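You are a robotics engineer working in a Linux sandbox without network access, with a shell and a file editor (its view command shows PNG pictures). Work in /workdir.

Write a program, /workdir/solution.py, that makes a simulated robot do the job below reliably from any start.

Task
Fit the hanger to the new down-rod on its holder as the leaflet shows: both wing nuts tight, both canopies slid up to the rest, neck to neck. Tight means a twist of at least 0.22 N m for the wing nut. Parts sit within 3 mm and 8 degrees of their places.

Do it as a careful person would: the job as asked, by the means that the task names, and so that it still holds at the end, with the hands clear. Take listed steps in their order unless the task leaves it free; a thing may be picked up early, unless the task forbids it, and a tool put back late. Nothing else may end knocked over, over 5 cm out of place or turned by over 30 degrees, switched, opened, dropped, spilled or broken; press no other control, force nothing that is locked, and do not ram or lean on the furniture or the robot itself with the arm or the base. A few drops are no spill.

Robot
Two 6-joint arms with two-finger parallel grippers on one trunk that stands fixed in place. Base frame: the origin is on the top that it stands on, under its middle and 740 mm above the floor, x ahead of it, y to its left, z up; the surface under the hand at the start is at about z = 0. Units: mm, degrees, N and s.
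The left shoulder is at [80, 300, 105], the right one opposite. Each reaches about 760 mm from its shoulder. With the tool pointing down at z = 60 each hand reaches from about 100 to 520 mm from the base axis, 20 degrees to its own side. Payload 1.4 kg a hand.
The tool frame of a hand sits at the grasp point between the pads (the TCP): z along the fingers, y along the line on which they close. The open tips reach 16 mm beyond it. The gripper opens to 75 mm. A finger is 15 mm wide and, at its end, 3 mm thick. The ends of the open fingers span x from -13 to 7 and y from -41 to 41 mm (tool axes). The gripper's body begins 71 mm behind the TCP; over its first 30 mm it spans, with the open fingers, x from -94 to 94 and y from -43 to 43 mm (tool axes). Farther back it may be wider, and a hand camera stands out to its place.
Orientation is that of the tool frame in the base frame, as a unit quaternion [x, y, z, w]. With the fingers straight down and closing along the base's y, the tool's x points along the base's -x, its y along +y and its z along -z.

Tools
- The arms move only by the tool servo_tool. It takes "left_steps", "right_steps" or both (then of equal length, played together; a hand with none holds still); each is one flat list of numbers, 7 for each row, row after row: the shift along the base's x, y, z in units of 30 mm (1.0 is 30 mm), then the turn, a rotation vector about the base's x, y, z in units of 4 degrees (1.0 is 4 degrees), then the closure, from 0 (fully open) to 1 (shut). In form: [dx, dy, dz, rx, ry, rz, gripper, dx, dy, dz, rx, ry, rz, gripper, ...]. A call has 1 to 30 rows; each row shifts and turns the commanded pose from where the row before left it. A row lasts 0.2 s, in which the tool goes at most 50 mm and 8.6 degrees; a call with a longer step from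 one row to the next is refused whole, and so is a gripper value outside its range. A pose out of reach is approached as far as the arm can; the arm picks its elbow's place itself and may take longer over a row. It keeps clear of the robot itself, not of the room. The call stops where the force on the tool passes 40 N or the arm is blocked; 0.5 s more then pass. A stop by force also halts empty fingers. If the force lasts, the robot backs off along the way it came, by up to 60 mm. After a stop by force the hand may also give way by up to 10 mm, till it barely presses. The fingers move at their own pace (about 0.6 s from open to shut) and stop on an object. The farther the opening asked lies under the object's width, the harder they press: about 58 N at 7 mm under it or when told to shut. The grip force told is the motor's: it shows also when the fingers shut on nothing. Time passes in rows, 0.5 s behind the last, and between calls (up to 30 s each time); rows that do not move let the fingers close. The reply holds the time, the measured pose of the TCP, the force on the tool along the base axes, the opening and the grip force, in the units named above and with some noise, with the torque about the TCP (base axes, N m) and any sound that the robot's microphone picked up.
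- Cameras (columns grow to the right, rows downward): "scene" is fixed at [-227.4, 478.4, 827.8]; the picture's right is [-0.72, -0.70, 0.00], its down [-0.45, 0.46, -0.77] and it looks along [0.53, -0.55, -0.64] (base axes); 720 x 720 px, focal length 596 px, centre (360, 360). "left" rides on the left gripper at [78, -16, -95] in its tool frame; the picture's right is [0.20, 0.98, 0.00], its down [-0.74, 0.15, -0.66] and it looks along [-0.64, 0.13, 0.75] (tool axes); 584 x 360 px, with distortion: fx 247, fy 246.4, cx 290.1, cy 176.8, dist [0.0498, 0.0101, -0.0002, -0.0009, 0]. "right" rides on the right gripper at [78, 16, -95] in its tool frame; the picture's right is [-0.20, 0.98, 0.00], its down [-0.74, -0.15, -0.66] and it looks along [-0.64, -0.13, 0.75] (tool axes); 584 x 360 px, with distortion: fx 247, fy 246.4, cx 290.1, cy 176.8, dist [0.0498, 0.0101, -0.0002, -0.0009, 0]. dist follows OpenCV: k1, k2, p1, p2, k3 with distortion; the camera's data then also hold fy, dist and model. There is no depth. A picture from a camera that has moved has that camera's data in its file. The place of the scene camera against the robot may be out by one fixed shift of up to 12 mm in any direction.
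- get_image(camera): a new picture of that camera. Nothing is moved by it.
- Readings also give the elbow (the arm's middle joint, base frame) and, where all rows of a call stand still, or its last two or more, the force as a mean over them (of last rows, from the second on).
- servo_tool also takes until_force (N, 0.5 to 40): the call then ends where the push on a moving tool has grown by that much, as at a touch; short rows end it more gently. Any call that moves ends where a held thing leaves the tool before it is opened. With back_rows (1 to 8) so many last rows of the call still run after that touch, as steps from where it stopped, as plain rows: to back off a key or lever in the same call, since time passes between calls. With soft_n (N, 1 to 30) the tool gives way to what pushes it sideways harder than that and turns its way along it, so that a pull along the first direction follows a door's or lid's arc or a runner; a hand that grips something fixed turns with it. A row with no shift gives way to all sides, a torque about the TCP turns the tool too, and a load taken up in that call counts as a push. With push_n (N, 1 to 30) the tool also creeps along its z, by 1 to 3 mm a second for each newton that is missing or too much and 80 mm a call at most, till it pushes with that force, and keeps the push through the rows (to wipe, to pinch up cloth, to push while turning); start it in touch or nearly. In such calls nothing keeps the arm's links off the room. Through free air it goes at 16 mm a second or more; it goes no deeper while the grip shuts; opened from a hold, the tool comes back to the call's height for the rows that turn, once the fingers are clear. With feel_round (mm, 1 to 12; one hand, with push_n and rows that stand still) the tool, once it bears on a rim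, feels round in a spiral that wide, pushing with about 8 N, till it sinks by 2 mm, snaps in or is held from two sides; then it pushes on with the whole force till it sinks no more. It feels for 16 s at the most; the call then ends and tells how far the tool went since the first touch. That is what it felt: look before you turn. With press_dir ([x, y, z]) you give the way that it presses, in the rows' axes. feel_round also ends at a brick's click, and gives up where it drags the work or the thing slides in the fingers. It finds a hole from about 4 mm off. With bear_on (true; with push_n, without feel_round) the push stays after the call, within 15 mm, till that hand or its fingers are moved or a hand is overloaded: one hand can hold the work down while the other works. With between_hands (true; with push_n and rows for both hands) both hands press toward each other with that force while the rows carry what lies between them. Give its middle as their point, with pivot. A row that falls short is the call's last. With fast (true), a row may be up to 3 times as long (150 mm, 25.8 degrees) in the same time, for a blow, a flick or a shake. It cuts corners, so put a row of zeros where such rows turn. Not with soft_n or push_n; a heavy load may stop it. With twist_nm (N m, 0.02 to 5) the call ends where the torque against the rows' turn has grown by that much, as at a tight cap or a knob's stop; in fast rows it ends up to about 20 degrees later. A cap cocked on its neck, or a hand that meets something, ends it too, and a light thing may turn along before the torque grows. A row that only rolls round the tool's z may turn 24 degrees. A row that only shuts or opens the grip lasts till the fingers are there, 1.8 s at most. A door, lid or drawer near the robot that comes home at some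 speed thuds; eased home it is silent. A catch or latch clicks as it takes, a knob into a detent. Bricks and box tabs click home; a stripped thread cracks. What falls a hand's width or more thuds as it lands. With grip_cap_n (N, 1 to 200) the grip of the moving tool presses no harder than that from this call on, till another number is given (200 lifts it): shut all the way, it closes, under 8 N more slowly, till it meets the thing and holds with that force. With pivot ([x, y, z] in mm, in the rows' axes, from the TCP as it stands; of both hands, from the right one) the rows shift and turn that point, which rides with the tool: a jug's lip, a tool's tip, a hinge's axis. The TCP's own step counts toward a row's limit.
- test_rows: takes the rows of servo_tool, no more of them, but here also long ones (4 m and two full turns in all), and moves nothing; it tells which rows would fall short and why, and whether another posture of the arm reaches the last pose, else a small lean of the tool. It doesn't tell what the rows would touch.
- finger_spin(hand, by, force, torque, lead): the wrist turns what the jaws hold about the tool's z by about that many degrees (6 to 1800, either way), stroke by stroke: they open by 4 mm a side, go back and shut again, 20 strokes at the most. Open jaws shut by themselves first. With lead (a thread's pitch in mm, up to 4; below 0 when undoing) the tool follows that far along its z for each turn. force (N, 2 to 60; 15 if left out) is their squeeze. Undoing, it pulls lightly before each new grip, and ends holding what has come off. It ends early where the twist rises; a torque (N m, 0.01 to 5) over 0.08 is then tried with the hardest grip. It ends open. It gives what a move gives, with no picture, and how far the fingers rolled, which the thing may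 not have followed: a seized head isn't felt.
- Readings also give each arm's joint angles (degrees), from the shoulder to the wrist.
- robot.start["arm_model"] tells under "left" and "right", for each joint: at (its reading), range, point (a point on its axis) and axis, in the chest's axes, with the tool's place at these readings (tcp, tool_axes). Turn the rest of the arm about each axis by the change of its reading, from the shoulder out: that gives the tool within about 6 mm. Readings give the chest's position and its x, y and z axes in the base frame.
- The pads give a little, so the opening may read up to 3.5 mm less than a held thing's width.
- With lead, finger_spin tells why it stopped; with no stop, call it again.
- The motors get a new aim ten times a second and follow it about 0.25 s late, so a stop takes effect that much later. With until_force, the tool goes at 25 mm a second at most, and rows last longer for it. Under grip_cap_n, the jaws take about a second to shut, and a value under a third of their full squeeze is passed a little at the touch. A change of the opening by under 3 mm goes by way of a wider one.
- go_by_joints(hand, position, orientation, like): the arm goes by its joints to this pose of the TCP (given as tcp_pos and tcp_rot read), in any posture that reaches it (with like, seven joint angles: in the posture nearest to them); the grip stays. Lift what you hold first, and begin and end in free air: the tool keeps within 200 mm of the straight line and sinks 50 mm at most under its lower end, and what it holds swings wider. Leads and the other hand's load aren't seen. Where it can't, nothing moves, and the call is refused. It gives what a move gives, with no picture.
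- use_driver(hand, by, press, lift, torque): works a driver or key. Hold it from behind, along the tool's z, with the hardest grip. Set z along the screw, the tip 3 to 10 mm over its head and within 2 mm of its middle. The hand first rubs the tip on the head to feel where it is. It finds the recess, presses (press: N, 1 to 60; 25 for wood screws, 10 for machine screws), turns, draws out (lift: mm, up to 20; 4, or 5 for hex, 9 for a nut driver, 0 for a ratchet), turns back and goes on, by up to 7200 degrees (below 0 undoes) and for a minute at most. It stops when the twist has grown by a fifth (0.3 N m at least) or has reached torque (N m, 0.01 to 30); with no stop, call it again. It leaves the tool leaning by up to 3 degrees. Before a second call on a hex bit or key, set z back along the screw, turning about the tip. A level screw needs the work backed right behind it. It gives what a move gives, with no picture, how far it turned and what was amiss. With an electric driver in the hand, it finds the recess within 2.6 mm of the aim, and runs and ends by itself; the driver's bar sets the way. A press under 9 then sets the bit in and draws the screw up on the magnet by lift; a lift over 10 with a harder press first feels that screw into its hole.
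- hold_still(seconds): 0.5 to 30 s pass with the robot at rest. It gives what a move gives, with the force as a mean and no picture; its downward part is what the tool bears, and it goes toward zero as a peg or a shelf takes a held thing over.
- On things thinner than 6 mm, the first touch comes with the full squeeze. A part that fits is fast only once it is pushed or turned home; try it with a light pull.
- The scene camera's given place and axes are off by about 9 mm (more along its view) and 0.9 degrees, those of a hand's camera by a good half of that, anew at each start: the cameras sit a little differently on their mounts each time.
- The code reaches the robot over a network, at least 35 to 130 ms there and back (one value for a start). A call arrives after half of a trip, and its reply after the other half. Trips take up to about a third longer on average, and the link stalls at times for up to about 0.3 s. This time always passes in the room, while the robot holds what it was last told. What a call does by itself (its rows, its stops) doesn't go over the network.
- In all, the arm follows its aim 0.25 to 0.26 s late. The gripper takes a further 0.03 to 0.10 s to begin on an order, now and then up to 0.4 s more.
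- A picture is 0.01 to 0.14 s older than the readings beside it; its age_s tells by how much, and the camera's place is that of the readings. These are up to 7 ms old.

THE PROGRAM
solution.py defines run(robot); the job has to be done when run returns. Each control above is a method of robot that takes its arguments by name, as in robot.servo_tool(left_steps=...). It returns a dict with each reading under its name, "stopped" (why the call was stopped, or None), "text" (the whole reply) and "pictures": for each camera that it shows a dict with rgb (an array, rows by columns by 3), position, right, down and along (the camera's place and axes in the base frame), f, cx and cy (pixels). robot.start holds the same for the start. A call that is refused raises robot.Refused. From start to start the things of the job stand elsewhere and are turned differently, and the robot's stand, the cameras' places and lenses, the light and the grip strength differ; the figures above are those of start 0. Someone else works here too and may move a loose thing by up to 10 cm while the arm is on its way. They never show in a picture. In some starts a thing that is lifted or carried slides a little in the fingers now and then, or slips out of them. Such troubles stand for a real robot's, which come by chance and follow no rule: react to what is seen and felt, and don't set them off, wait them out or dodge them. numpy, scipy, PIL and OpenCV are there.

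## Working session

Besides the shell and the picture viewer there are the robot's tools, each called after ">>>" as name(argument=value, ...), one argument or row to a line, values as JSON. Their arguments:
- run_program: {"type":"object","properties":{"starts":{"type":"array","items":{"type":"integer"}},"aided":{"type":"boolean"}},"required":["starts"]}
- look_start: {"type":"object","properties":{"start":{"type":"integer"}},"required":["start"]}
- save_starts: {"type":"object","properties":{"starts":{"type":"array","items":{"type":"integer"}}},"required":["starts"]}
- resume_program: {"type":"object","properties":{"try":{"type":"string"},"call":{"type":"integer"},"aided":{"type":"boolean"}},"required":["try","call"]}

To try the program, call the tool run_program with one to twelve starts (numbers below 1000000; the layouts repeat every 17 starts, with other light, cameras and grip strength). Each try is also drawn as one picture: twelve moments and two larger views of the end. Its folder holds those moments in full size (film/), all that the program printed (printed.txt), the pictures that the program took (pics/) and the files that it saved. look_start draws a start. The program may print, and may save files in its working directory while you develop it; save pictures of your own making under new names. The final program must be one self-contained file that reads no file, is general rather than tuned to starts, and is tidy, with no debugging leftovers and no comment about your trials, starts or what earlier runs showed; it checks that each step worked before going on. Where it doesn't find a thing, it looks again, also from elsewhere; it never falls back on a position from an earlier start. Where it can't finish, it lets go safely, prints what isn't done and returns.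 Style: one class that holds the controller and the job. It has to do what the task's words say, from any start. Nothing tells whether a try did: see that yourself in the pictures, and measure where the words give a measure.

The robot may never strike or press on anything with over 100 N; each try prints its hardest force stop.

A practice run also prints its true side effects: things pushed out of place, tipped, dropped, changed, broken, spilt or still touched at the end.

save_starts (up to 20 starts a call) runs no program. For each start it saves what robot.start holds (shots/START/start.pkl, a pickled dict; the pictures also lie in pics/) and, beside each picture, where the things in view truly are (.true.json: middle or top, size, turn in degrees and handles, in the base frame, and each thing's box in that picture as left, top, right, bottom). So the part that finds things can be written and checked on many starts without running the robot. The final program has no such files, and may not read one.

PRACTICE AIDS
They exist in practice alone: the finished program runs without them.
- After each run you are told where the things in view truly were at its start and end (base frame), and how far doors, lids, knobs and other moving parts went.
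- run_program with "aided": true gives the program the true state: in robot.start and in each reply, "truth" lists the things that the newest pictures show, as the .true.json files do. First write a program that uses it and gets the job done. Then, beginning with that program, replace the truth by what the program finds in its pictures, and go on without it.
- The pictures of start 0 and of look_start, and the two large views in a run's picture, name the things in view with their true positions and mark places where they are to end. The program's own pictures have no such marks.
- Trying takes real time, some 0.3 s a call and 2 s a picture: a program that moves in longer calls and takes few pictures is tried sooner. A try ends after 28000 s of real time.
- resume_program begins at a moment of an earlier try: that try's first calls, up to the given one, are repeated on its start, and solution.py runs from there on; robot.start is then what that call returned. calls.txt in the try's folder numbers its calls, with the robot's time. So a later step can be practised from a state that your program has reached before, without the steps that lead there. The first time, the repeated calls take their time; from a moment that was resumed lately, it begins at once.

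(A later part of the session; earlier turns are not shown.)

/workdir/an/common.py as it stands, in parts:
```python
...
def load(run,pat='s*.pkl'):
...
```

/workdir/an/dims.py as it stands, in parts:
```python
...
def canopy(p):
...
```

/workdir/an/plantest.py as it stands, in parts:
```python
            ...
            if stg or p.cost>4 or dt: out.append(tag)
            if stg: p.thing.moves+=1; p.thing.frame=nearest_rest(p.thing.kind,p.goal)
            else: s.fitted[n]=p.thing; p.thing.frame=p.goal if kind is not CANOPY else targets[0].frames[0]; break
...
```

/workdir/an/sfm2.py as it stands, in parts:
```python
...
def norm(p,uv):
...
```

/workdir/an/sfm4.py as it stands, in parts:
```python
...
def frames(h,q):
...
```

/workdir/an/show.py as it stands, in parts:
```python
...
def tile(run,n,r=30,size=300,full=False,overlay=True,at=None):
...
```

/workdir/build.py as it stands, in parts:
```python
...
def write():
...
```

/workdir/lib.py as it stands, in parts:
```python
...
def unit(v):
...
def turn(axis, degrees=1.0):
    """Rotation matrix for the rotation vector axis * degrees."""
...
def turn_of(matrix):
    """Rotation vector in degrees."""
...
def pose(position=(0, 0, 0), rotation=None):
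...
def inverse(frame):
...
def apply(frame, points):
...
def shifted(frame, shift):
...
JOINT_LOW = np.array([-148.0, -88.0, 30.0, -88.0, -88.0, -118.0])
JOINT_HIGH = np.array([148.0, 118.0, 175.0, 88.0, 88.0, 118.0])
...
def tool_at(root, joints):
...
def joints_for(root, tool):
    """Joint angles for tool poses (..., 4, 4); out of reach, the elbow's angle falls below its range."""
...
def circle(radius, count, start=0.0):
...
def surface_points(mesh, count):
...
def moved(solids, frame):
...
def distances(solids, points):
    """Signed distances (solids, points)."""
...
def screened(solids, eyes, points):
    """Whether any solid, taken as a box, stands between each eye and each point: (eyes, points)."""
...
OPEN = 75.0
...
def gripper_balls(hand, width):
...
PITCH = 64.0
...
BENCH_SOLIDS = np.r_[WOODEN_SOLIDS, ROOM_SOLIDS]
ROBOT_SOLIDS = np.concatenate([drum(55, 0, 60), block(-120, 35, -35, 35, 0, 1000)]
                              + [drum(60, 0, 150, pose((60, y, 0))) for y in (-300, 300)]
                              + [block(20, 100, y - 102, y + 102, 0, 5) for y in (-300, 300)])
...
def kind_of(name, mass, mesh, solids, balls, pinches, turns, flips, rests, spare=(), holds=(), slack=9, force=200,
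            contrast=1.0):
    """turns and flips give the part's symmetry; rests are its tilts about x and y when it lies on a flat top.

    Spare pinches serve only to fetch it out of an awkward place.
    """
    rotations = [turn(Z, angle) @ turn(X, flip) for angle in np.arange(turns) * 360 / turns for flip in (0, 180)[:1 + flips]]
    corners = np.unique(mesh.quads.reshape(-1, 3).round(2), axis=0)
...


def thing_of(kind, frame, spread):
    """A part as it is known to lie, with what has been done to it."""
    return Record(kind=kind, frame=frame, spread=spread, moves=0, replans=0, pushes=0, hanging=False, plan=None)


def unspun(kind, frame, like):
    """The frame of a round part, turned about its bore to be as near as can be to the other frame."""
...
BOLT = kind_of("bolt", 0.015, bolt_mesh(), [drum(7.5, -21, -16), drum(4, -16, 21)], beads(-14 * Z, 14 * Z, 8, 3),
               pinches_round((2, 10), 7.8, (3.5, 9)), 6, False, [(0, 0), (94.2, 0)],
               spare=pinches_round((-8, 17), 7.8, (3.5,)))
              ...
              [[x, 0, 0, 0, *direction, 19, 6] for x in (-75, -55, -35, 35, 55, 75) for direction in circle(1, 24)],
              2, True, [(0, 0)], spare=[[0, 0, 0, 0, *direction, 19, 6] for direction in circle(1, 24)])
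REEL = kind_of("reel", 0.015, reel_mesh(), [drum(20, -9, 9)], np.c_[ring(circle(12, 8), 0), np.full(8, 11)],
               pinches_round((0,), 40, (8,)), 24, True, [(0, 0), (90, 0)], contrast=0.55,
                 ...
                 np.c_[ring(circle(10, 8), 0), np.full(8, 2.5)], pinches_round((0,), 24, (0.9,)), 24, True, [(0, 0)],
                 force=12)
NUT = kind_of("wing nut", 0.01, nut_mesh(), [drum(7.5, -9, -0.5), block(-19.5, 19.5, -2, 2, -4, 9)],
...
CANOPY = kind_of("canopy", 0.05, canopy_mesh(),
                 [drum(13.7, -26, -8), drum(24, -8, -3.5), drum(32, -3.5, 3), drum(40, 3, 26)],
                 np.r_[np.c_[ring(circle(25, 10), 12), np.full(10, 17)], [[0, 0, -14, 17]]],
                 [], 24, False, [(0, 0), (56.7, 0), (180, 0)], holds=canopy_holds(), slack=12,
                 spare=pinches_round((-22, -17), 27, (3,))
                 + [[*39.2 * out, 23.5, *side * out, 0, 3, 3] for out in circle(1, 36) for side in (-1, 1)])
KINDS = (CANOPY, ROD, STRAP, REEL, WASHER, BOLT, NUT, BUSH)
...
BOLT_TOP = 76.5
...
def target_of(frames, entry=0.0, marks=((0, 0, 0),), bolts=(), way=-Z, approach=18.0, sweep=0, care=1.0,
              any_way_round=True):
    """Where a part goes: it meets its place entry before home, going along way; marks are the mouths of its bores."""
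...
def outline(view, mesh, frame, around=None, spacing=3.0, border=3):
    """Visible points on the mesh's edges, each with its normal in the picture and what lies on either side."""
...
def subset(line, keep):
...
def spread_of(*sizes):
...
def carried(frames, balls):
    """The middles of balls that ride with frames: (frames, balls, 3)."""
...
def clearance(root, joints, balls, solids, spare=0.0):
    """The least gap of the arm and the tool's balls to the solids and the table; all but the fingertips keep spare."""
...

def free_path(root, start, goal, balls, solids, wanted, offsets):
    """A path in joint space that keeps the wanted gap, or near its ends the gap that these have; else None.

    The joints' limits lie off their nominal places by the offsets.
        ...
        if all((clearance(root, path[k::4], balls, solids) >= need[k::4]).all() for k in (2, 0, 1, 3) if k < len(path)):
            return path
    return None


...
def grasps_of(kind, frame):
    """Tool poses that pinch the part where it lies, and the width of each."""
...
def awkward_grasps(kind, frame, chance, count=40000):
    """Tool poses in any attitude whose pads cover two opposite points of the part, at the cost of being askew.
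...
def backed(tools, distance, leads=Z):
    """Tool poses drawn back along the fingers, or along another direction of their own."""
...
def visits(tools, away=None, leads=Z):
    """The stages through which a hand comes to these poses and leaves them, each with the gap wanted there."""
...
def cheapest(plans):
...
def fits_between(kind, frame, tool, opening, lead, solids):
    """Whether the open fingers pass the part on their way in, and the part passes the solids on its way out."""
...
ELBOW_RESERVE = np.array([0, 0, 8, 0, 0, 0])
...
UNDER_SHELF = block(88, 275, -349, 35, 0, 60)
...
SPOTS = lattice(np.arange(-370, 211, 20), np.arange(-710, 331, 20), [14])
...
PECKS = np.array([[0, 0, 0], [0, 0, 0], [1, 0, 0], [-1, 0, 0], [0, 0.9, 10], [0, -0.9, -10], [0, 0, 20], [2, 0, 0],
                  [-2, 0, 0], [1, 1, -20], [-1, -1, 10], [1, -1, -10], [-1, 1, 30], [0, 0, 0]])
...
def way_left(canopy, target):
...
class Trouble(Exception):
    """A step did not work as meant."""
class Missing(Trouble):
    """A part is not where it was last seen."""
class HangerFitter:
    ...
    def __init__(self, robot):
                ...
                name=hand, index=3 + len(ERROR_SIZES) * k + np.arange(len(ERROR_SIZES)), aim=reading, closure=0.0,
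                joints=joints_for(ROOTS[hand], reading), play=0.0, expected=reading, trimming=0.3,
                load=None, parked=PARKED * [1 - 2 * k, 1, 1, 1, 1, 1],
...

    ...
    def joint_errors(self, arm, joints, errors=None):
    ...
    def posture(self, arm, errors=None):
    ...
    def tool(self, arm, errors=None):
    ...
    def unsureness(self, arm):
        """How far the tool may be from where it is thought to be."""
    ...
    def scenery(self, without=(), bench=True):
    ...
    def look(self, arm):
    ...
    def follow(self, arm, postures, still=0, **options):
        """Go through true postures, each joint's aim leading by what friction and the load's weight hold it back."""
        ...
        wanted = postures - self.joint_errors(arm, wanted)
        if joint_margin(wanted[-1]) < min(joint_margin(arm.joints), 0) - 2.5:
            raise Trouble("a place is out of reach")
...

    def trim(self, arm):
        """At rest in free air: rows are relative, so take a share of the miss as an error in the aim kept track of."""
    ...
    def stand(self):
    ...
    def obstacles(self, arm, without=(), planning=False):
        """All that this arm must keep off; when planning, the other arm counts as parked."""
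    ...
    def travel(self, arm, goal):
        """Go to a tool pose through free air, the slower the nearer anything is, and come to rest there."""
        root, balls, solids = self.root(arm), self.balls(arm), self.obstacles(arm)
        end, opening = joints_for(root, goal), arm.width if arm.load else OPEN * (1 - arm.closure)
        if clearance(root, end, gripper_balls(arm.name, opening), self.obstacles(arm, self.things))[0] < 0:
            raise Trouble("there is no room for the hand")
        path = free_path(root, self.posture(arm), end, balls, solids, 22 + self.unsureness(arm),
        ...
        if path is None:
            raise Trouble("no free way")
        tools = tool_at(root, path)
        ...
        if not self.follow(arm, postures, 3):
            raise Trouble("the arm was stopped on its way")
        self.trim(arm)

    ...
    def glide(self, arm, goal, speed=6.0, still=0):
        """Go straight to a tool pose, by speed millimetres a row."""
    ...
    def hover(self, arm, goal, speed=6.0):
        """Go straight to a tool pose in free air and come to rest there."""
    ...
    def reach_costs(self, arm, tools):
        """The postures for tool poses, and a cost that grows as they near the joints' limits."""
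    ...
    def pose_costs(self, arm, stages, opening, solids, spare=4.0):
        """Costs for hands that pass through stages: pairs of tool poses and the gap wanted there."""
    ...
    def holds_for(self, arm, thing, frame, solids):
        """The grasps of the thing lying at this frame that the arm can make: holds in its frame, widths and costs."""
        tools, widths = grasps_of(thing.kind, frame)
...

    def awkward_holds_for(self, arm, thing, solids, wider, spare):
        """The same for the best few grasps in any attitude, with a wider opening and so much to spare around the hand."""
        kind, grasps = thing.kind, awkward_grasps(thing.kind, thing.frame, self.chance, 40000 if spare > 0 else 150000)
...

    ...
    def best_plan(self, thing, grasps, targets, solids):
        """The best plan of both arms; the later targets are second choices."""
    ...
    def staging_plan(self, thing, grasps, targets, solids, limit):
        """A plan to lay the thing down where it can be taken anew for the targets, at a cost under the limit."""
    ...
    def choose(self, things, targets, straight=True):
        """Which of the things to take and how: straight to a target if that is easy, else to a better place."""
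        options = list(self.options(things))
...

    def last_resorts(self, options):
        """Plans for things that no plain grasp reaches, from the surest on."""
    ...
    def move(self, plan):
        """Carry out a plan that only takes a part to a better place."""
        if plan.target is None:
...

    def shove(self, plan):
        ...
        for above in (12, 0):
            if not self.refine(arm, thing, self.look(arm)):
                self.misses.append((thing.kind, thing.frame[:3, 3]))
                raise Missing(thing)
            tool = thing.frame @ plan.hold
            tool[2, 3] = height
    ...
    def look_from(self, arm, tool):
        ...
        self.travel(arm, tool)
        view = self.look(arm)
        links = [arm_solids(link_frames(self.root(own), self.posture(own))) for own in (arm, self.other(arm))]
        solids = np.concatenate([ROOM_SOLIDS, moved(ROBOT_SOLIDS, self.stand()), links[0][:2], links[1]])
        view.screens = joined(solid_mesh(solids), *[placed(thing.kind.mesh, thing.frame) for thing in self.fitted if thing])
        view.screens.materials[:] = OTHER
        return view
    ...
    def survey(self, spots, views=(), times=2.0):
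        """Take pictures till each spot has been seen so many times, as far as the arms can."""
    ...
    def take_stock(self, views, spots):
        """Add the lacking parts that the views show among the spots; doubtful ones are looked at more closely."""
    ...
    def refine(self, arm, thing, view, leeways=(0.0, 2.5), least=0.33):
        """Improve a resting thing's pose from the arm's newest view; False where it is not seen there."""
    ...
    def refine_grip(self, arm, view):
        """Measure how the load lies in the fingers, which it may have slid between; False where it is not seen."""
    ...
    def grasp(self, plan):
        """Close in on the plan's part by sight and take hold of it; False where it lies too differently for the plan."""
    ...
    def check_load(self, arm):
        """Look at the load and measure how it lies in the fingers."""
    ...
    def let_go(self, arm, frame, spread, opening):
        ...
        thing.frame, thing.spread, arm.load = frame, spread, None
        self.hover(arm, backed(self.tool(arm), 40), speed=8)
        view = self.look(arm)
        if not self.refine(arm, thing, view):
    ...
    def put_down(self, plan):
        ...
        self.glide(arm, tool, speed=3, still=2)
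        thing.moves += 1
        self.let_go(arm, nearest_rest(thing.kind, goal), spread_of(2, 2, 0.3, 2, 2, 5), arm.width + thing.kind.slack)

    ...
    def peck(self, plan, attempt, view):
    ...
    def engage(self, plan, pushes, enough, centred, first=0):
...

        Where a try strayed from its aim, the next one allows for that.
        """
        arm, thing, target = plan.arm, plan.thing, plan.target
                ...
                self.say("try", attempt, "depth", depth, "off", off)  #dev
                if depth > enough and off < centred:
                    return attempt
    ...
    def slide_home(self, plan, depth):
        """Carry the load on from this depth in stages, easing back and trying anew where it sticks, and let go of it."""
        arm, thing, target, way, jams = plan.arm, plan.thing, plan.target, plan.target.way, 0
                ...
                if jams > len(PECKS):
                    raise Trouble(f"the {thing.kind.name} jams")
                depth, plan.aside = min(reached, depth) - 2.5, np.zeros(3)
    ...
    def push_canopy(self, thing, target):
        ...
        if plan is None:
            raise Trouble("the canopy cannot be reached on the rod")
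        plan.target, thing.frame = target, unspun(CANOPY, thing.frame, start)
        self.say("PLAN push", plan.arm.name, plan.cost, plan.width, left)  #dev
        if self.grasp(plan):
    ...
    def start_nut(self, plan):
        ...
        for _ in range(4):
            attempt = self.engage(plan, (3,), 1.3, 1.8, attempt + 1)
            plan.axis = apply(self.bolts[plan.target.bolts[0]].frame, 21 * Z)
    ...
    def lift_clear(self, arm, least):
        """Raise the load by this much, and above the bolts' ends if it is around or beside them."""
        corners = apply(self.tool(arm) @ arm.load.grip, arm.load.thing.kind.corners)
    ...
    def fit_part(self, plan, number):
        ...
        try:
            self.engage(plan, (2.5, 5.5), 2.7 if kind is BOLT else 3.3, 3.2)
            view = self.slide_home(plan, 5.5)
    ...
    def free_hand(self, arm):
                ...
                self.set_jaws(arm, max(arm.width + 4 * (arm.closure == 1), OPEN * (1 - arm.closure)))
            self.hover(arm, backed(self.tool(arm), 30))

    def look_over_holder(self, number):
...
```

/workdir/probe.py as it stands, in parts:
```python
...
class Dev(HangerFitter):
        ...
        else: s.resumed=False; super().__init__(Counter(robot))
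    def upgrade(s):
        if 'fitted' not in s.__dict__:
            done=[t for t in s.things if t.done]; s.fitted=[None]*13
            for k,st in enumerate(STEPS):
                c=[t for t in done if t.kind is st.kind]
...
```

```bash
cd /workdir; python setm.py <<'E'
def joint_margin(joints, reserve=0):
    return np.minimum(joints - JOINT_LOW + reserve, JOINT_HIGH - joints).min(-1)

def kind_of(name, mass, mesh, solids, balls, pinches, turns, flips, rests, spare=(), holds=(), slack=9, force=200,
            contrast=1.0, tilt=35.0, fuss=7.0):
    """turns and flips give the part's symmetry; rests are its tilts about x and y when it lies on a flat top.

    Spare pinches serve only to fetch it out of an awkward place. A grasp that leans by tilt costs 1, and where
    a plan costs more than fuss the part is first laid down in a better place.
    """
    rotations = [turn(Z, angle) @ turn(X, flip)
                 for angle in np.arange(turns) * 360 / turns for flip in (0, 180)[:1 + flips]]
    corners = np.unique(mesh.quads.reshape(-1, 3).round(2), axis=0)
    rests = [turn([*angles, 0]) for angles in rests]
    return Record(name=name, mass=mass, mesh=mesh, solids=np.concatenate(solids), balls=np.array(balls, float),
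                  corners=corners, surface=surface_points(mesh, 3000), radius=np.linalg.norm(corners, axis=1).max(),
                  pinches=np.reshape(pinches, (-1, 8)), all_pinches=np.array([*pinches, *spare], float),
                  holds=list(holds), slack=slack, force=force, contrast=contrast, tilt=tilt, fuss=fuss,
                  turns=turns, flips=flips, symmetries=np.array([pose(rotation=rotation) for rotation in rotations]),
                  rests=[pose((0, 0, -(corners @ rest[2]).min()), rest) for rest in rests])

def thing_of(kind, frame, spread):
    """A part as it is known to lie, with what has been done to it."""
    return Record(kind=kind, frame=frame, spread=spread, staged=False, replans=0, pushes=0, hanging=False, plan=None)

def is_home(canopy, target, tolerance=2.2):
    """Whether a canopy is at its stop. Each push aims past it, so the look of a gap then counts for less."""
    return way_left(canopy, target) < min(tolerance + 0.35 * canopy.pushes, 5)

    def travel(self, arm, goal):
        """Go to a tool pose through free air, the slower the nearer anything is, and come to rest there.

        An arm that was stopped on its last way takes another one.
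        """
        root, balls, solids = self.root(arm), self.balls(arm), self.obstacles(arm)
        end, opening = joints_for(root, goal), arm.width if arm.load else OPEN * (1 - arm.closure)
        if clearance(root, end, gripper_balls(arm.name, opening), self.obstacles(arm, self.things))[0] < 0:
            raise Trouble("there is no room for the hand")
        paths = list(islice(free_paths(root, self.posture(arm), end, balls, solids, 22 + self.unsureness(arm),
                                       self.joint_errors(arm, arm.joints)), 1 + 5 * arm.stops))
        if not paths:
            raise Trouble("no free way")
        path = paths[-1]
        tools = tool_at(root, path)
        lengths = np.linalg.norm(np.diff(carried(tools, balls), axis=0), axis=2).max(1)
        turns = np.linalg.norm(turn_of(tools[1:, :3, :3] @ tools[:-1, :3, :3].transpose(0, 2, 1)), axis=1)
        speeds = np.clip(8 + 1.2 * clearance(root, path, balls, solids), 10, 45)
        times = np.r_[0, np.cumsum(np.maximum(lengths / speeds[1:], turns / 7.5))]
        ramp = np.linspace(0, 1, int(times[-1]) + 4)[1:]
        ramp = np.cumsum(np.minimum(np.minimum(ramp, ramp[::-1]) * len(ramp) / 3, 1))
        postures = np.stack([np.interp(ramp / ramp[-1] * times[-1], times, column) for column in path.T], 1)
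        if not self.follow(arm, postures, 3):
            arm.stops += not arm.load
            raise Trouble("the arm was stopped on its way")
        arm.stops = 0
        self.trim(arm)

#after hover
    def back_off(self, arm, shift, speed=8.0):
        """Draw the hand away by this shift or, where the arm cannot go that way, as far in an upward one."""
        outward = unit((self.tool(arm) - self.root(arm))[:3, 3] * [1, 1, 0])
        for way in (shift, Z, Z - outward, Z + outward):
            with suppress(Trouble):
                return self.hover(arm, shifted(self.tool(arm), np.linalg.norm(shift) * unit(way)), speed)
        raise Trouble("the hand cannot draw back")

    def holds_for(self, arm, thing, frame, solids):
        """The grasps of the thing lying at this frame that the arm can make: holds in its frame, widths and costs."""
        kind = thing.kind
        tools, widths = grasps_of(kind, frame)
        costs, openings = (np.degrees(np.arccos(-tools[:, 2, 2].clip(-1, 1))) / kind.tilt) ** 2, widths + kind.slack
        for opening in set(openings):
            own = openings == opening
            costs[own] += self.pose_costs(arm, visits(tools[own], 25 * Z), opening, solids)
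        grasps = Record(holds=inverse(frame) @ tools, widths=widths, openings=openings,
                        leads=np.tile(Z, (len(tools), 1)), costs=costs)
        grasps = subset(grasps, np.isfinite(costs))
        grasps.costs += blind_costs(kind, frame, backed(frame @ grasps.holds, 25) @ arm.mount, solids)
        return grasps

    def awkward_holds_for(self, arm, thing, solids, wider, spare):
        """The same for the best few grasps in any attitude, with a wider opening and so much to spare around the hand."""
        kind, frame = thing.kind, thing.frame
        grasps = awkward_grasps(kind, frame, self.chance, 40000 if spare > 0 else 150000)
        costs = grasps.costs + self.reach_costs(arm, grasps.tools)[1]
        grasps, costs = subset(grasps, np.isfinite(costs)), costs[np.isfinite(costs)]
        costs[carried(grasps.tools, gripper_balls(arm.name, 30)[::7])[..., 2].min(1) < -2] = np.inf
        grasps = subset(grasps, np.argsort(costs)[:min(np.isfinite(costs).sum(), 2500)])
        grasps.openings = grasps.widths + kind.slack + wider
        for opening in set(grasps.openings):
            own = grasps.openings == opening
            stages = visits(grasps.tools[own], leads=grasps.leads[own])
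            grasps.costs[own] += self.pose_costs(arm, stages, opening, solids, spare)
        grasps.costs += blind_costs(kind, frame, backed(grasps.tools, 25, grasps.leads) @ arm.mount, solids)
        best = (k for k in np.argsort(grasps.costs)[:min(np.isfinite(grasps.costs).sum(), 150)]
                if fits_between(kind, frame, grasps.tools[k], grasps.openings[k], grasps.leads[k], solids))
        grasps.holds = inverse(frame) @ grasps.tools
        return subset(grasps, np.fromiter(islice(best, 16), int))

#after visits
def blind_costs(kind, frame, cameras, solids):
    """Costs for cameras from which more of the part is hidden behind the solids than from the best of them."""
    near = solids[distances(solids, frame[None, :3, 3])[:, 0] < 110]
    hidden = screened(near, cameras[:, :3, 3], apply(frame, kind.surface[::200])).mean(1)
    return 8 * (hidden - hidden.min(initial=1)) ** 2

    def choose(self, things, targets, straight=True):
        """Which of the things to take and how: straight to a target if that is easy, else to a better place."""
        options = list(self.options(things))
        plans = [self.best_plan(thing, grasps, targets, solids) for thing, grasps, solids in options if straight]
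        direct = cheapest(plans)
        if direct and (direct.cost < direct.thing.kind.fuss or direct.thing.staged):
            return direct
        options.sort(key=lambda option: min(np.min(own.costs, initial=99) for own in option[1].values()))
        for thing, grasps, solids in options:
            if any(len(own.holds) for own in grasps.values()):
                staging = self.staging_plan(thing, grasps, targets, solids, direct.cost - 1 if direct else np.inf)
                if staging:
                    return staging
        return direct or next(filter(None, self.last_resorts(options)), None)

    def move(self, plan):
        """Carry out a plan that only takes a part to a better place."""
        if plan.target is None:
            self.shove(plan)
        elif self.pick_up(plan):
            if plan.awkward and np.linalg.norm(turn_of(plan.arm.load.grip @ plan.hold)) > 12:
                self.lay_aside(plan.arm)
            else:
                self.put_down(plan)
                plan.thing.staged = not plan.awkward

    def find_parts(self, views=()):
        """Search till all parts are known: first around the place where one was lost, last also where one was missed."""
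        solids = np.r_[BENCH_SOLIDS[BENCH_SOLIDS[:, 2] > 25], moved(ROBOT_SOLIDS, self.stand()), UNDER_SHELF]
        spots = SPOTS[distances(solids, SPOTS).min(0) > 8]
        apart = 0 * spots[:, 0] if self.last_seen is None else np.linalg.norm((spots - self.last_seen)[:, :2], axis=1)
        for radius in (2000, 2000) if self.last_seen is None else (125, 260, 2000):
            self.searching = any(map(self.lacking, KINDS))
            if self.searching:
                seen, views = self.survey(spots[apart < radius], views), ()
                self.take_stock(seen, spots[apart < radius])
        if self.misses and any(map(self.lacking, KINDS)):
            self.misses = []
            self.take_stock(seen, spots)
        self.searching, self.last_seen = False, None

#after refine
    def look_at(self, arm, thing):
        """Look at a part that the hand is closing in on; it is missing where it should show and does not."""
        view = self.look(arm)
        if not self.refine(arm, thing, view):
            if len(outline(view, thing.kind.mesh, thing.frame, self.scenery([thing]), spacing=2).points) > 15:
                self.misses.append((thing.kind, thing.frame[:3, 3]))
                raise Missing(thing)
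        return view

    def lift_clear(self, arm, least):
        """Raise the load by this much, and above the bolts' ends if it is around or beside them."""
        corners = apply(self.tool(arm) @ arm.load.grip, arm.load.thing.kind.corners)
        near = np.linalg.norm(corners[:, None, :2] - [[0, 0], [0, -PITCH]], axis=2).min() < 15
        self.back_off(arm, max(least, near * (BOLT_TOP + 15 - corners[:, 2].min())) * Z, speed=6)

    def slide_home(self, plan, depth):
        """Carry the load on from this depth in stages, easing back and trying anew where it sticks, and let go of it."""
        arm, thing, target, way, jams = plan.arm, plan.thing, plan.target, plan.target.way, 0
        end = target.entry + 1
        while depth < end:
            depth = min(depth + (8 if way is Y else 5), end)
            self.glide(arm, self.tool_for(plan, depth), speed=2.5, still=1)
            reached, off = self.progress(plan, depth)
            self.say("down", depth, reached, off)  #dev
            if reached < min(depth, target.entry) - 2.8 or off > 3.5 + 2 * (way is Y):
                if reached > target.entry - 5 and way is not Y:
                    break
                jams += 1
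                if jams > len(PECKS):
                    raise Trouble(f"the {thing.kind.name} jams")
                depth, plan.aside = min(reached, depth) - 2.5, np.zeros(3)
                self.glide(arm, self.tool_for(plan, depth), still=3)
                self.peck(plan, jams - 1, self.check_load(arm))
                plan.aside *= 0.7
        self.refine_grip(arm, self.look(arm))
        self.say("home", target.entry, *self.progress(plan, depth))  #dev
        home = self.lined_up(plan.goal, target, target.entry)
        if way is Y:
            return self.hang_canopy(arm, shifted(home, -Z))
        return self.let_go(arm, home, spread_of(0.6, 0.6, 0.4, 1, 1, 1.5), arm.width + thing.kind.slack)

    def hang_canopy(self, arm, frame):
        """Stop pressing, so that nothing springs back, and let go of a canopy that is on the rod at this frame."""
        self.glide(arm, self.tool(arm), still=2)
        arm.load.thing.hanging = True
        return self.let_go(arm, frame, spread_of(1, 1.5, 0.6, 4, 1, 2), arm.width + CANOPY.slack)

    def push_canopy(self, thing, target):
        """Take a canopy that hangs on the rod anew and slide it home; for the last bit it is left as it hangs."""
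        left = way_left(thing, target)
        start, plans = shifted(target.frames[0], -left * Y), []
        for arm in self.arms.values():
            solids = self.obstacles(arm, [thing], planning=True)
            way = target_of(target.frames, way=Y, approach=left / 2, care=0, any_way_round=False)
            plans.append(self.plan(arm, thing, self.holds_for(arm, thing, start, solids), way, solids))
        plan = cheapest(plans)
        if plan is None:
            raise Trouble("the canopy cannot be reached on the rod")
        plan.target, thing.frame = target, unspun(CANOPY, thing.frame, start)
        self.say("PLAN push", plan.arm.name, plan.cost, plan.width, left)  #dev
        if not self.grasp(plan):
            return
        arm, home = plan.arm, shifted(thing.frame, way_left(thing, target) * Y)
        thing.pushes += 1
        if left > 10:
            self.slide_home(plan, target.entry - left)
        else:
            self.glide(arm, shifted(self.tool(arm), (left + 1 + min(thing.pushes, 3)) * Y), speed=2, still=2)
            self.hang_canopy(arm, home)
E
python - <<'E'
import re
p='/workdir/src/e_job.py'; s=open(p).read()
def rep(a,b,n=1):
    global s
    assert s.count(a)==n,(a,s.count(a)); s=s.replace(a,b)
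rep("if joint_margin(wanted[-1]) < min(joint_margin(arm.joints), 0) - 2.5:","if joint_margin(wanted[-1], ELBOW_RESERVE) < min(joint_margin(arm.joints, ELBOW_RESERVE), 0) - 2.5:")
rep("play=0.0, expected=reading, trimming=0.3,","play=0.0, expected=reading, trimming=0.3, stops=0,")
rep("        thing.moves += 1\n","        thing.staged = False\n")
rep("""            if not self.refine(arm, thing, self.look(arm)):
                self.misses.append((thing.kind, thing.frame[:3, 3]))
                raise Missing(thing)
""","            self.look_at(arm, thing)\n")
rep("""            view = self.look(arm)
            if not self.refine(arm, thing, view):
                self.misses.append((kind, thing.frame[:3, 3]))
                raise Missing(thing)
""","            view = self.look_at(arm, thing)\n")
rep("        self.hover(arm, backed(self.tool(arm), 40), speed=8)\n","        self.back_off(arm, -40 * self.tool(arm)[:3, 2])\n")
rep("            self.hover(arm, backed(self.tool(arm), 30))\n","            self.back_off(arm, -30 * self.tool(arm)[:3, 2], speed=6)\n")
rep("""        Where a try strayed from its aim, the next one allows for that.
""","""        Where a try strayed from its aim, the next one allows for that. Enough is the depth asked of the first try
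        and of the later ones.
""")
rep("if depth > enough and off < centred:","if depth > np.interp(attempt, (0, 3), enough) and off < centred:")
rep("self.engage(plan, (3,), 1.3, 1.8, attempt + 1)","self.engage(plan, (3,), (1.3, 0.4), 1.8, attempt + 1)")
rep("self.engage(plan, (2.5, 5.5), 2.7 if kind is BOLT else 3.3, 3.2)","self.engage(plan, (2.5, 5.5), (2.7, 2.7) if kind is BOLT else (3.3, 3.0), 3.2)")
open(p,'w').write(s)
p='/workdir/src/d_planning.py'; s=open(p).read()
rep('''def free_path(root, start, goal, balls, solids, wanted, offsets):
    """A path in joint space that keeps the wanted gap, or near its ends the gap that these have; else None.
''','''def free_paths(root, start, goal, balls, solids, wanted, offsets):
    """Paths in joint space that keep the wanted gap, or near their ends the gap that these have; the plainest first.
''')
rep("""            return path
    return None
""","""            yield path
""")
open(p,'w').write(s)
p='/workdir/src/b_models.py'; s=open(p).read()
rep("for direction in circle(1, 24)])\nREEL","for direction in circle(1, 24)], fuss=3.2)\nREEL")
rep("                 force=12)","                 force=12, tilt=22)")
open(p,'w').write(s)
p='/workdir/an/plantest.py'; s=open(p).read()
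rep("p.thing.moves+=1;","p.thing.staged=not p.awkward;")
open(p,'w').write(s)
p='/workdir/probe.py'; s=open(p).read()
rep("    def upgrade(s):\n","    def upgrade(s):\n        for t in s.things: t.staged=getattr(t,'staged',False)\n        for a in s.arms.values(): a.stops=getattr(a,'stops',0)\n")
open(p,'w').write(s)
E
python build.py; python chk.py lib.py | tail; cd an; (python plantest.py 0 1 2 3 4 5 6 7 8 > ../tmp/o1.txt &  python plantest.py 9 10 11 12 13 14 15 16 > ../tmp/o2.txt; wait); cat ../tmp/o1.txt ../tmp/o2.txt
```

```text
new back_off
new blind_costs
new look_at
new hang_canopy
unused local spread in find_flats
unused local spread in free_paths
unused local step in between
unused local pads in grasps_of
unused local rest in rescue_plan
unused globals {'HangerFitter', 'on_thread', 'rays_of', 'DOWN'}
self? {'patience', 'checkpoint', 'say'}
unused methods {'do_job', '__init__'}
rec? {'grasps.values', 'found.append'}
long lines [1062, 1952, 2031, 2052, 2663, 2688, 2852]
0 bolt l4.7>[AWK w7.8/16.8 tilt12 lean-3 lead0.0 left0]|WAY nopy r0.6> 17.5
1  nut l0.4>[AWK w38.6/47.6 tilt33 lean1 lead0.3 left0]|nopy r1.8> 18.7
2 bolt l5.1|bush l3.9>|WAY nopy r0.4>|SHOVE r-2.2 way[-1. -0.  0.] z[ 0. -0. -1.] at[-135.6 -153.5   22. ]| nut r15.8>(44s)[AWK w38.6/47.6 tilt11 lean-2 lead0.3 left70]| nut l4.0>(29s)[AWK w38.6/47.6 tilt36 lean0 lead0.0 left20]|nopy r5.3 91.5
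3 rod r2.6>| nut l0.6>[AWK w3.6/12.6 tilt30 lean-6 lead0.0 left0]| nut l4.5|nopy r1.7>|nopy r2.2>[AWK w3.0/15.0 tilt37 lean36 lead0.0 left58] 15.2
4 bolt l4.2|trap l4.9|nopy r4.2> 9.3
5 WAY nopy r1.2>|WAY reel l0.7> 12.4
6 WAY nopy r1.1>|WAY  nut l1.2>[AWK w3.6/12.6 tilt32 lean7 lead0.0 left0]|rod r1.0>|nopy l2.3> 21.5
7 bolt r4.2|WAY nopy r2.1>|reel r4.1|nopy r1.4>|nopy r5.2>|nopy r4.4* 14.0
8 WAY nopy r1.9>| nut l4.6 10.8
9  nut l0.1>[AWK w38.6/47.6 tilt27 lean-5 lead0.0 left0]|nopy r1.7>|nopy r11.8>[AWK w3.0/25.0 tilt35 lean-15 lead0.3 left56] 20.3
10 WAY nopy r1.3>| nut r0.2>[AWK w3.6/12.6 tilt39 lean-2 lead0.0 left0]|nopy r4.9>|nopy r4.4* 20.6
11 bolt l4.2|WAY nopy r0.4>| nut l7.3>(11s) 23.7
12 reel l1.1>[AWK w40.0/49.0 tilt45 lean-8 lead0.3 left0]| nut l7.0*|nopy r1.4> 13.0
13 WAY nopy r2.2>|nopy r2.7>|nopy l2.1> 22.6
14 bolt l4.3|nopy r3.2>|nopy r4.1 9.2
15 bolt l5.1|WAY nopy r0.4>|reel l0.7>[AWK w40.0/49.0 tilt44 lean-2 lead0.3 left0]|SHOVE r-2.1 way[ 0.93 -0.36  0.  ] z[-0.  0. -1.] at[-150.79  -27.44   22.  ]| nut l4.5>| nut l3.6> 25.1
16 rod r1.1>|nopy r3.2>|nopy r0.9> 14.8
```

```bash
cd /workdir; sed -n 1,22p src/a_geometry.py; grep -n "rays_of\|DOWN\b" src/*.py an/*.py probe.py | cut -c1-100 | head; cat src/c_vision.py
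```

```text
import os

os.environ.setdefault("OPENBLAS_NUM_THREADS", "1")

from contextlib import suppress
from itertools import islice
from types import SimpleNamespace as Record

import cv2
import numpy as np
from scipy.spatial import cKDTree
from scipy.spatial.transform import Rotation

cv2.setNumThreads(1)

# --------------------------------------------------------------------------
# Poses: 4 x 4 matrices, in millimetres and degrees
# --------------------------------------------------------------------------

X, Y, Z = np.eye(3)


src/a_geometry.py:108:DOWN = np.diag([-1.0, 1.0, -1.0])
src/c_vision.py:39:def rays_of(lens, pixels):
an/t2.py:12:                yaws=np.arange(0,360,5); tools=np.array([pose((0,y,81),turn(Z,w)@DOWN@tu
# --------------------------------------------------------------------------
# Pictures and the edges of meshes in them
# --------------------------------------------------------------------------


def lens_of(picture):
    return Record(focal=np.array([picture["f"], picture.get("fy", picture["f"])], float),
                  centre=np.array([picture["cx"], picture["cy"]], float),
                  warp=np.array(picture.get("dist", np.zeros(5)), float), size=picture["rgb"].shape[1::-1])


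def camera_of(picture):
    axes = np.array([picture["right"], picture["down"], picture["along"]], float).T
    return pose(picture["position"], Rotation.from_matrix(axes).as_matrix())


def sharpened(rgb, blur):
    """The picture of a camera that blurs by so many pixels, made about as crisp as a good one's."""
    gain = float(np.clip(3.5 * (blur - 0.45), 0, 2))
    return cv2.addWeighted(rgb, 1 + gain, cv2.GaussianBlur(rgb, (0, 0), 1.2), -gain, 0)


def to_pixels(lens, local):
    """Pixels of points given in the camera's frame."""
    flat = local[..., :2] / np.maximum(local[..., 2:], 1.0)
    k1, k2, p1, p2, k3 = lens.warp
    x, y = flat[..., 0], flat[..., 1]
    square = np.minimum(x * x + y * y, 4.0)
    scale = 1 + square * (k1 + square * (k2 + square * k3))
    warped = np.stack([x * scale + 2 * p1 * x * y + p2 * (square + 2 * x * x),
                       y * scale + 2 * p2 * x * y + p1 * (square + 2 * y * y)], -1)
    return warped * lens.focal + lens.centre - 0.5


def project(view, points):
    return to_pixels(view.lens, (np.asarray(points, float) - view.camera[:3, 3]) @ view.camera[:3, :3])


def rays_of(lens, pixels):
    """Directions (x, y, 1) in the camera's frame."""
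    matrix = np.array([[lens.focal[0], 0, lens.centre[0] - 0.5], [0, lens.focal[1], lens.centre[1] - 0.5], Z])
    pixels = np.asarray(pixels, float)
    flat = cv2.undistortPointsIter(pixels.reshape(-1, 1, 2), matrix, lens.warp, None, None, (1, 12, 0))
    return np.c_[flat.reshape(-1, 2), np.ones(len(flat))].reshape(pixels.shape[:-1] + (3,))


def in_frame(lens, pixels, border=3):
    return ((pixels >= border) & (pixels < np.array(lens.size) - 1 - border)).all(-1)


def sample(image, pixels, method=cv2.INTER_LINEAR):
    """The image's values at pixels (rows, columns, 2)."""
    pixels = pixels.astype(np.float32)
    return cv2.remap(image, pixels[..., 0], pixels[..., 1], method, borderMode=cv2.BORDER_REPLICATE)


def cast(scene, rays):
    """For rays (x, y, 1) from the origin of the scene's frame: the depth of the first face and its index."""
    facing = np.einsum("ij,ij->i", scene.normals, scene.quads[:, 0])
    flat = scene.quads[..., :2] / np.maximum(scene.quads[..., 2:], 1e-3)
    low, high = rays[:, :2].min(0), rays[:, :2].max(0)
    faces = np.flatnonzero((facing < 0) & (scene.quads[..., 2].max(1) > 0)
                           & (flat.max(1) >= low).all(1) & (flat.min(1) <= high).all(1))
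    depth, first = np.full(len(rays), np.inf), np.full(len(rays), -1)
    if len(faces):
        quads, directions = scene.quads[faces], rays.astype(np.float32)
        walls = unit(np.cross(np.roll(quads, -1, 1), quads)).astype(np.float32)
        inside = directions @ walls[:, 0].T >= -1e-6
        for corner in range(1, 4):
            inside &= directions @ walls[:, corner].T >= -1e-6
        ray, face = np.nonzero(inside)
        face = faces[face]
        along = facing[face] / np.minimum(np.einsum("ij,ij->i", scene.normals[face], rays[ray]), -1e-9)
        order = np.argsort(-along)
        depth[ray[order]], first[ray[order]] = along[order], face[order]
    return depth, first


def outline(view, mesh, frame, around=None, spacing=3.0, border=3):
    """Visible points on the mesh's edges, each with its normal in the picture and what lies on either side."""
    to_camera = inverse(view.camera)
    body = placed(mesh, to_camera @ frame)
    front = np.einsum("ijk,ik->ij", body.sides, body.edges[:, 0]) < 0
    crease = np.einsum("ij,ij->i", body.sides[:, 0], body.sides[:, 1]) < 0.82
    edges = np.flatnonzero(((front[:, 0] != front[:, 1]) | (crease & front.all(1)))
                           & (body.edges[..., 2].min(1) > 15))
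    ends = to_pixels(view.lens, body.edges[edges])
    counts = np.minimum(np.linalg.norm(ends[:, 1] - ends[:, 0], axis=1), 600) / spacing
    counts = np.diff(np.floor(np.r_[0, np.cumsum(counts)] + 0.5)).astype(int)
    edge = np.repeat(edges, counts)
    share = (np.arange(len(edge)) - np.repeat(np.cumsum(counts) - counts, counts) + 0.5) / np.repeat(counts, counts)
    step = body.edges[edge, 1] - body.edges[edge, 0]
    local = body.edges[edge, 0] + share[:, None] * step
    pixels = to_pixels(view.lens, local)
    keep = np.flatnonzero(in_frame(view.lens, pixels, border))
    if view.hidden is not None and len(keep) and border > 0:
        keep = keep[sample(view.hidden, pixels[None, keep], cv2.INTER_NEAREST)[0] == 0]
    if not len(keep):
        return None
    edge, share, step, local, pixels = edge[keep], share[keep], step[keep], local[keep], pixels[keep]
    tangent = unit(to_pixels(view.lens, local + 0.05 * unit(step)) - pixels)
    normals = np.c_[tangent[:, 1], -tangent[:, 0]]
    scene = body if around is None else joined(body, placed(around, to_camera))
    rays = local / local[:, 2:]
    aside = np.c_[normals / view.lens.focal, np.zeros(len(rays))]
    depth, face = (a.reshape(3, -1) for a in cast(scene, np.concatenate([rays, rays - aside, rays + aside])))
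    materials = np.r_[scene.materials, MAT][face[1:]]
    facing = np.r_[scene.normals, [to_camera[:3, 2]]][face[1:]]
    with np.errstate(invalid="ignore"):
        jump = ~(np.abs(depth[1] - depth[2]) < 5)
    folded = (facing[0] * facing[1]).sum(1) < 0.85
    seen = (depth[0] > local[:, 2] - 0.6) & (face[1:].max(0) >= 0) & ((materials[0] != materials[1]) | folded | jump)
    if not seen.any():
        return None
    points = mesh.edges[edge, 0] + share[:, None] * (mesh.edges[edge, 1] - mesh.edges[edge, 0])
    return Record(points=points[seen], pixels=pixels[seen], normals=normals[seen], materials=materials.T[seen],
                  edge=edge[seen], share=share[seen], weight=elbow_room(pixels[seen], normals[seen], spacing))


def elbow_room(pixels, normals, spacing):
    """A weight for each point of an outline: low where another edge runs too close beside it to be told apart."""
    a, b = cKDTree(pixels).query_pairs(2.5 + spacing / 2, output_type="ndarray").T
    apart = np.abs(((pixels[a] - pixels[b]) * normals[a]).sum(1))
    crowded = (np.abs((normals[a] * normals[b]).sum(1)) > 0.97) & (apart > 0.6) & (apart < 2.8)
    weight = np.ones(len(pixels))
    weight[np.r_[a[crowded], b[crowded]]] = 0.15
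    return weight


def profiles(view, line, reach):
    """The colours across the outline in steps of half a pixel, and those steps."""
    steps = np.arange(-2 * reach - 4, 2 * reach + 4.5) / 2
    across = line.pixels[:, None] + steps[:, None] * line.normals[:, None]
    along = (line.normals @ [[0, 1], [-1, 0]])[:, None]
    colours = sum(sample(view.rgb, across + k * along, cv2.INTER_CUBIC).astype(np.float32) for k in (-0.8, 0, 0.8))
    return cv2.GaussianBlur(colours / 3, (5, 1), 1.0), steps


REDNESS = np.array([0, 1, 0, 1, 0, 1, 0, 0])


def find_edges(view, line, reach):
    """For each point of the outline: how far along its normal the picture's edge lies, and how clear it is."""
    colours, steps = profiles(view, line, reach)
    slope = colours[:, 2:] - colours[:, :-2]
    red, green, blue = slope.transpose(2, 0, 1)
    strength = np.sqrt((red + green + blue) ** 2 / 9 + 2 * (red - green) ** 2 + (green - blue) ** 2)
    expected = REDNESS[line.materials[:, 1]] - REDNESS[line.materials[:, 0]]
    expected = expected * (line.materials.min(1) == MAT)
    warmth = (colours[..., 0] - colours[..., 1]) / (colours.mean(2) + 20)
    change = expected[:, None] * (warmth[:, 8:] - warmth[:, :-8])
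    likely = np.where(expected[:, None] != 0, np.clip(change / 0.12, 0.02, 1), 1.0)
    before, middle, after = strength[:, 2:-4], strength[:, 3:-3], strength[:, 4:-2]
    clarity = middle / (colours.mean(2)[:, 4:-4] * 0.04 + 3)
    score = np.where((middle >= before) & (middle > after), clarity / (1 + clarity / 4), 0) * likely
    best = (score * np.exp(-0.5 * (steps[4:-4] / (0.7 * reach)) ** 2)).argmax(1)
    rows = np.arange(len(best))
    a, b, c = before[rows, best], middle[rows, best], after[rows, best]
    offsets = steps[4:-4][best] + 0.25 * np.clip((c - a) / np.maximum(2 * b - a - c, 1e-6), -1, 1)
    return offsets, np.clip((score[rows, best] - 0.5) / 1.5, 0, 1)


def blurs_along(view, line):
    """How many pixels wide the clear edges under the outline are smeared."""
    steps = np.arange(-6, 6.1, 0.5)
    shades = sample(view.rgb, line.pixels[:, None] + steps[:, None] * line.normals[:, None], cv2.INTER_CUBIC).mean(2)
    rises = np.abs(shades[:, -3:].mean(1) - shades[:, :3].mean(1))
    slopes = np.abs(shades[:, 8:-6] - shades[:, 6:-8]).max(1)
    return (rises / np.maximum(slopes, 1) / 2.5)[rises > 25]


def rim_contrast(view, centre, radius):
    """How clearly the near side of a thin disc, seen aslant, shows as a dark or bright arc."""
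    towards = heading(view.camera[:3, 3] - centre) + np.arange(-65, 66, 5)
    out = np.c_[np.cos(np.radians(towards)), np.sin(np.radians(towards)), 0 * towards]
    pixels = project(view, centre + lattice(*[np.arange(-1.5, 1.6, 0.5)] * 2, [0])[:, None] + radius * out)
    across = unit(np.gradient(pixels, axis=1) @ [[0, 1], [-1, 0]])
    shades = view.rgb.mean(2, dtype=np.float32)
    before, on, after = (sample(shades, pixels + side * across) for side in (-3, 0, 3))
    standing_out = np.array([np.minimum(before, after) - on, on - np.maximum(before, after)])
    return np.percentile(standing_out / (np.median(on) + 30), 35, axis=2).max()


def edge_jacobian(view, line, points, pivot):
    """How the outline moves along its normals as its points shift (mm) and turn (degrees) about the pivot."""
    pixels = project(view, points)
    slope = np.stack([((project(view, points + 0.1 * axis) - pixels) * line.normals).sum(1) / 0.1
                      for axis in np.eye(3)], 1)
    return np.c_[slope, np.radians(np.cross(points - pivot, slope))]


def edge_field(view, blur):
    """The direction of the picture's edges as a doubled angle, of length 1 on a clear edge, spread by blur pixels."""
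    if blur not in view.fields:
        if 0 not in view.fields:
            colours = cv2.GaussianBlur(view.rgb.astype(np.float32), (0, 0), 0.8)
            floor = (colours.mean(2) * 0.025 + 1.5) ** 2
            mixed = cv2.transform(colours, np.array([[1 / 3, 1 / 3, 1 / 3], [1.4, -1.4, 0], [0, 1, -1]]))
            dx, dy = (cv2.Sobel(mixed, -1, k, 1 - k, scale=1 / 8) for k in (1, 0))
            xx, xy, yy = (dx * dx).sum(2), (dx * dy).sum(2), (dy * dy).sum(2)
            peak = cv2.dilate(xx + yy, np.ones((3, 3)))
            view.fields[0] = np.dstack([xx - yy, 2 * xy]) / (peak + floor)[..., None]
            if view.hidden is not None:
                view.fields[0][view.hidden > 0] = 0
        if blur:
            view.fields[blur] = cv2.GaussianBlur(view.fields[0], (0, 0), blur) * (1 + blur ** 2) ** 0.5
    return view.fields[blur]


def edge_scores(view, points, normals, blur):
    """How well edges run through the points (trials, count, 3) across these normals, for each point."""
    pixels = project(view, points)
    field = sample(edge_field(view, blur), pixels)
    doubled = np.stack([normals[..., 0] ** 2 - normals[..., 1] ** 2, 2 * normals[..., 0] * normals[..., 1]], -1)
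    return np.minimum((field * doubled).sum(-1), 1) * in_frame(view.lens, pixels, 1)


def lattice(*axes):
    return np.stack(np.meshgrid(*axes, indexing="ij"), -1).reshape(-1, len(axes))


def subset(line, keep):
    return Record(**{name: values[keep] for name, values in vars(line).items()})


# --------------------------------------------------------------------------
# Fitting poses. A spread is a matrix (6, n) that takes n unit errors to a step of the pose.
# --------------------------------------------------------------------------


def spread_of(*sizes):
    return np.diag(np.array(sizes, float))


def trial_scores(views, lines, frame, steps, blur):
    """The number of outline points that lie on edges, for each step away from the frame."""
    rotations = Rotation.from_rotvec(np.radians(steps[:, 3:])).as_matrix() @ frame[:3, :3]
    scores = np.zeros(len(steps))
    for view, line in zip(views, lines):
        if line is not None:
            points = line.points.astype(np.float32) @ rotations.transpose(0, 2, 1).astype(np.float32)
            scores += edge_scores(view, points + (frame[:3, 3] + steps[:, :3])[:, None], line.normals, blur).sum(1)
    return scores


def search(views, lines, frame, spread, blurs, count=1500, seed=0):
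    """The errors within the spread with which the outlines match the edges best, by narrowing random trials."""
    chance = np.random.default_rng(seed)
    basis = np.linalg.svd(spread, full_matrices=False)[2]
    trials = chance.normal(0, 1.2, (2 * count, len(basis)))
    for stage, blur in enumerate(blurs):
        scores = trial_scores(views, lines, frame, trials @ basis @ spread.T, blur)
        scores *= 1 - 0.004 * (trials ** 2).sum(1)
        best = trials[np.argsort(-scores)[:count // (25 * (stage + 1))]]
        pairs = best[chance.integers(len(best), size=(3, count))]
        trials = np.r_[best, pairs[0] + 0.25 * (pairs[1] - pairs[2])
                       + chance.normal(0, 0.12 / (stage + 1), pairs[0].shape)]
    return best[0] @ basis


def fit(views, mesh, frame, spread, reaches=(4, 2, 2), around=None, errors=None, spacing=3.0, keep=None, drift=0.0):
    """Bring the mesh's outline onto the edges in the views, near the frame within the spread.

    Each view's camera may stand off its given place by about drift.
    """
    own = spread.shape[1]
    errors = np.r_[np.zeros(own) if errors is None else errors, np.zeros(3 * len(views))]
    firmness, support, total = np.eye(len(errors)), 0.0, 0
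    for reach in reaches:
        current, found = nudged(frame, spread @ errors[:own]), []
        for k, view in enumerate(views):
            drifts = drift * np.eye(3, len(errors), own + 3 * k)
            view = Record(**{**vars(view), "camera": shifted(view.camera, -drifts @ errors)})
            line = outline(view, mesh[k] if isinstance(mesh, list) else mesh, current, around, spacing)
            if line is not None and keep is not None:
                line = subset(line, keep(line)) if keep(line).any() else None
            if line is not None:
                slopes = edge_jacobian(view, line, apply(current, line.points), current[:3, 3])
                slopes = slopes @ spread @ np.eye(own, len(errors)) + slopes[:, :3] @ drifts
                found.append((slopes, *find_edges(view, line, reach), line.weight))
        if not found:
            break
        slopes, offsets, clarity, room = (np.concatenate(column) for column in zip(*found))
        step = np.zeros(len(errors))
        for tolerance in np.maximum(reach * np.array([0.7, 0.5, 0.35, 0.25, 0.25]), 0.7):
            weights = room * clarity / (1 + ((offsets - slopes @ step) / tolerance) ** 2) ** 2 * spacing / 3
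            firmness = np.eye(len(errors)) + (slopes.T * weights) @ slopes
            step = np.linalg.solve(firmness, slopes.T @ (weights * offsets) - errors)
        errors = errors + step
        support, total = (room * clarity * (np.abs(offsets - slopes @ step) < 0.9)).sum(), room.sum()
    errors, doubt = errors[:own], np.linalg.inv(firmness)[:own, :own]
    return Record(frame=nudged(frame, spread @ errors), errors=errors, doubt=doubt, support=support, total=total,
                  share=support / max(total, 1), spread=spread @ np.linalg.cholesky(doubt))


def widened(spread, *more):
    """The spread of the sum of independent errors, with six columns at most."""
    axes, sizes, _ = np.linalg.svd(np.hstack([spread, *more]), full_matrices=False)
    return (axes * sizes)[:, sizes > 1e-3]


def root_of(doubt):
    """The spread that has this covariance."""
    return np.linalg.cholesky(doubt + 1e-6 * np.eye(6))


def seen_from(frame, spread):
    """A spread given in the frame's axes, in the outer axes."""
    return np.r_[frame[:3, :3] @ spread[:3], frame[:3, :3] @ spread[3:]]


def about_pinch(grip, spread):
    """A spread of shifts and of turns about the fingertips, for a part at this pose in the tool's frame."""
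    return np.r_[spread[:3] + np.cross(np.radians(spread[3:].T), grip[:3, 3] - 11 * Z).T, spread[3:]]


def locate(views, kind, frame, spread, around, drift=0.0):
    """Fit a part in the views; where its pose is too loosely known for that, search first."""
    loose = np.linalg.norm(spread[:3], 2) + np.radians(np.linalg.norm(spread[3:], 2)) * min(kind.radius, 50) / 2
    loose *= views[0].lens.focal[0] / np.linalg.norm(frame[:3, 3] - views[0].camera[:3, 3])
    errors = None
    if loose > 2.5:
        lines = [outline(view, kind.mesh, frame, around, spacing=2 + kind.radius / 20) for view in views]
        blurs = (4, 2, 1, 1) if loose > 12 else (2, 1, 1)
        errors = search(views, lines, frame, spread, blurs, int(np.clip(60 * loose, 300, 1200)))
    return fit(views, kind.mesh, frame, spread, (3, 2, 2), around, errors, 2 + kind.radius / 60, drift=drift)


def fit_bench(view, mesh, frame, spread, around):
    """Fit the bench in a hand's view; the more loosely its pose is known, the wider the search that goes before."""
    line, fits = outline(view, mesh, frame, spacing=8, border=-30), []
    loose = 0 if line is None else np.median(np.linalg.norm(
        edge_jacobian(view, line, apply(frame, line.points), frame[:3, 3]) @ spread, axis=1))
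    for seed in range(4 if loose > 5 else 1):
        blurs, reaches = ((8, 6, 4, 3, 2), (8, 6, 4, 3, 2, 2)) if loose > 5 else ((3, 2, 1), (4, 2))
        errors = search([view], [line], frame, spread, blurs, int(min(250 * loose, 1500)), seed) if loose > 1.2 else None
        fits.append(fit([view], mesh, frame, spread, reaches, around, errors, spacing=4))
        fits[-1].loose = loose
        if fits[-1].share > 0.72:
            break
    return max(fits, key=lambda found: found.support * found.share)


def find_bench(view):
    """Where the bench stands in the frame of this distant view's camera pose."""
    best = (-np.inf, None)
    for y in np.arange(-500, 501, 125):
        for yaw in (-8, -4, 0, 4, 8):
            frame = pose((450, y, 0), turn(Z, yaw))
            line = outline(view, BENCH_MESH, frame, spacing=6, border=-100)
            if line is not None:
                steps = lattice(np.arange(-100, 101, 6), np.arange(-63, 64, 6), *[[0]] * 4)
                scores = trial_scores([view], [line], frame, steps, 2)
                best = max(best, (scores.max(), shifted(frame, steps[scores.argmax(), :3])), key=lambda pair: pair[0])
    spread = spread_of(6, 6, 8, 0.6, 0.6, 1.2)
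    errors = search([view], [outline(view, BENCH_MESH, best[1], spacing=5)], best[1], spread, (2, 1, 1), 600)
    return fit([view], BENCH_MESH, best[1], spread, (3, 2, 2), errors=errors)
```

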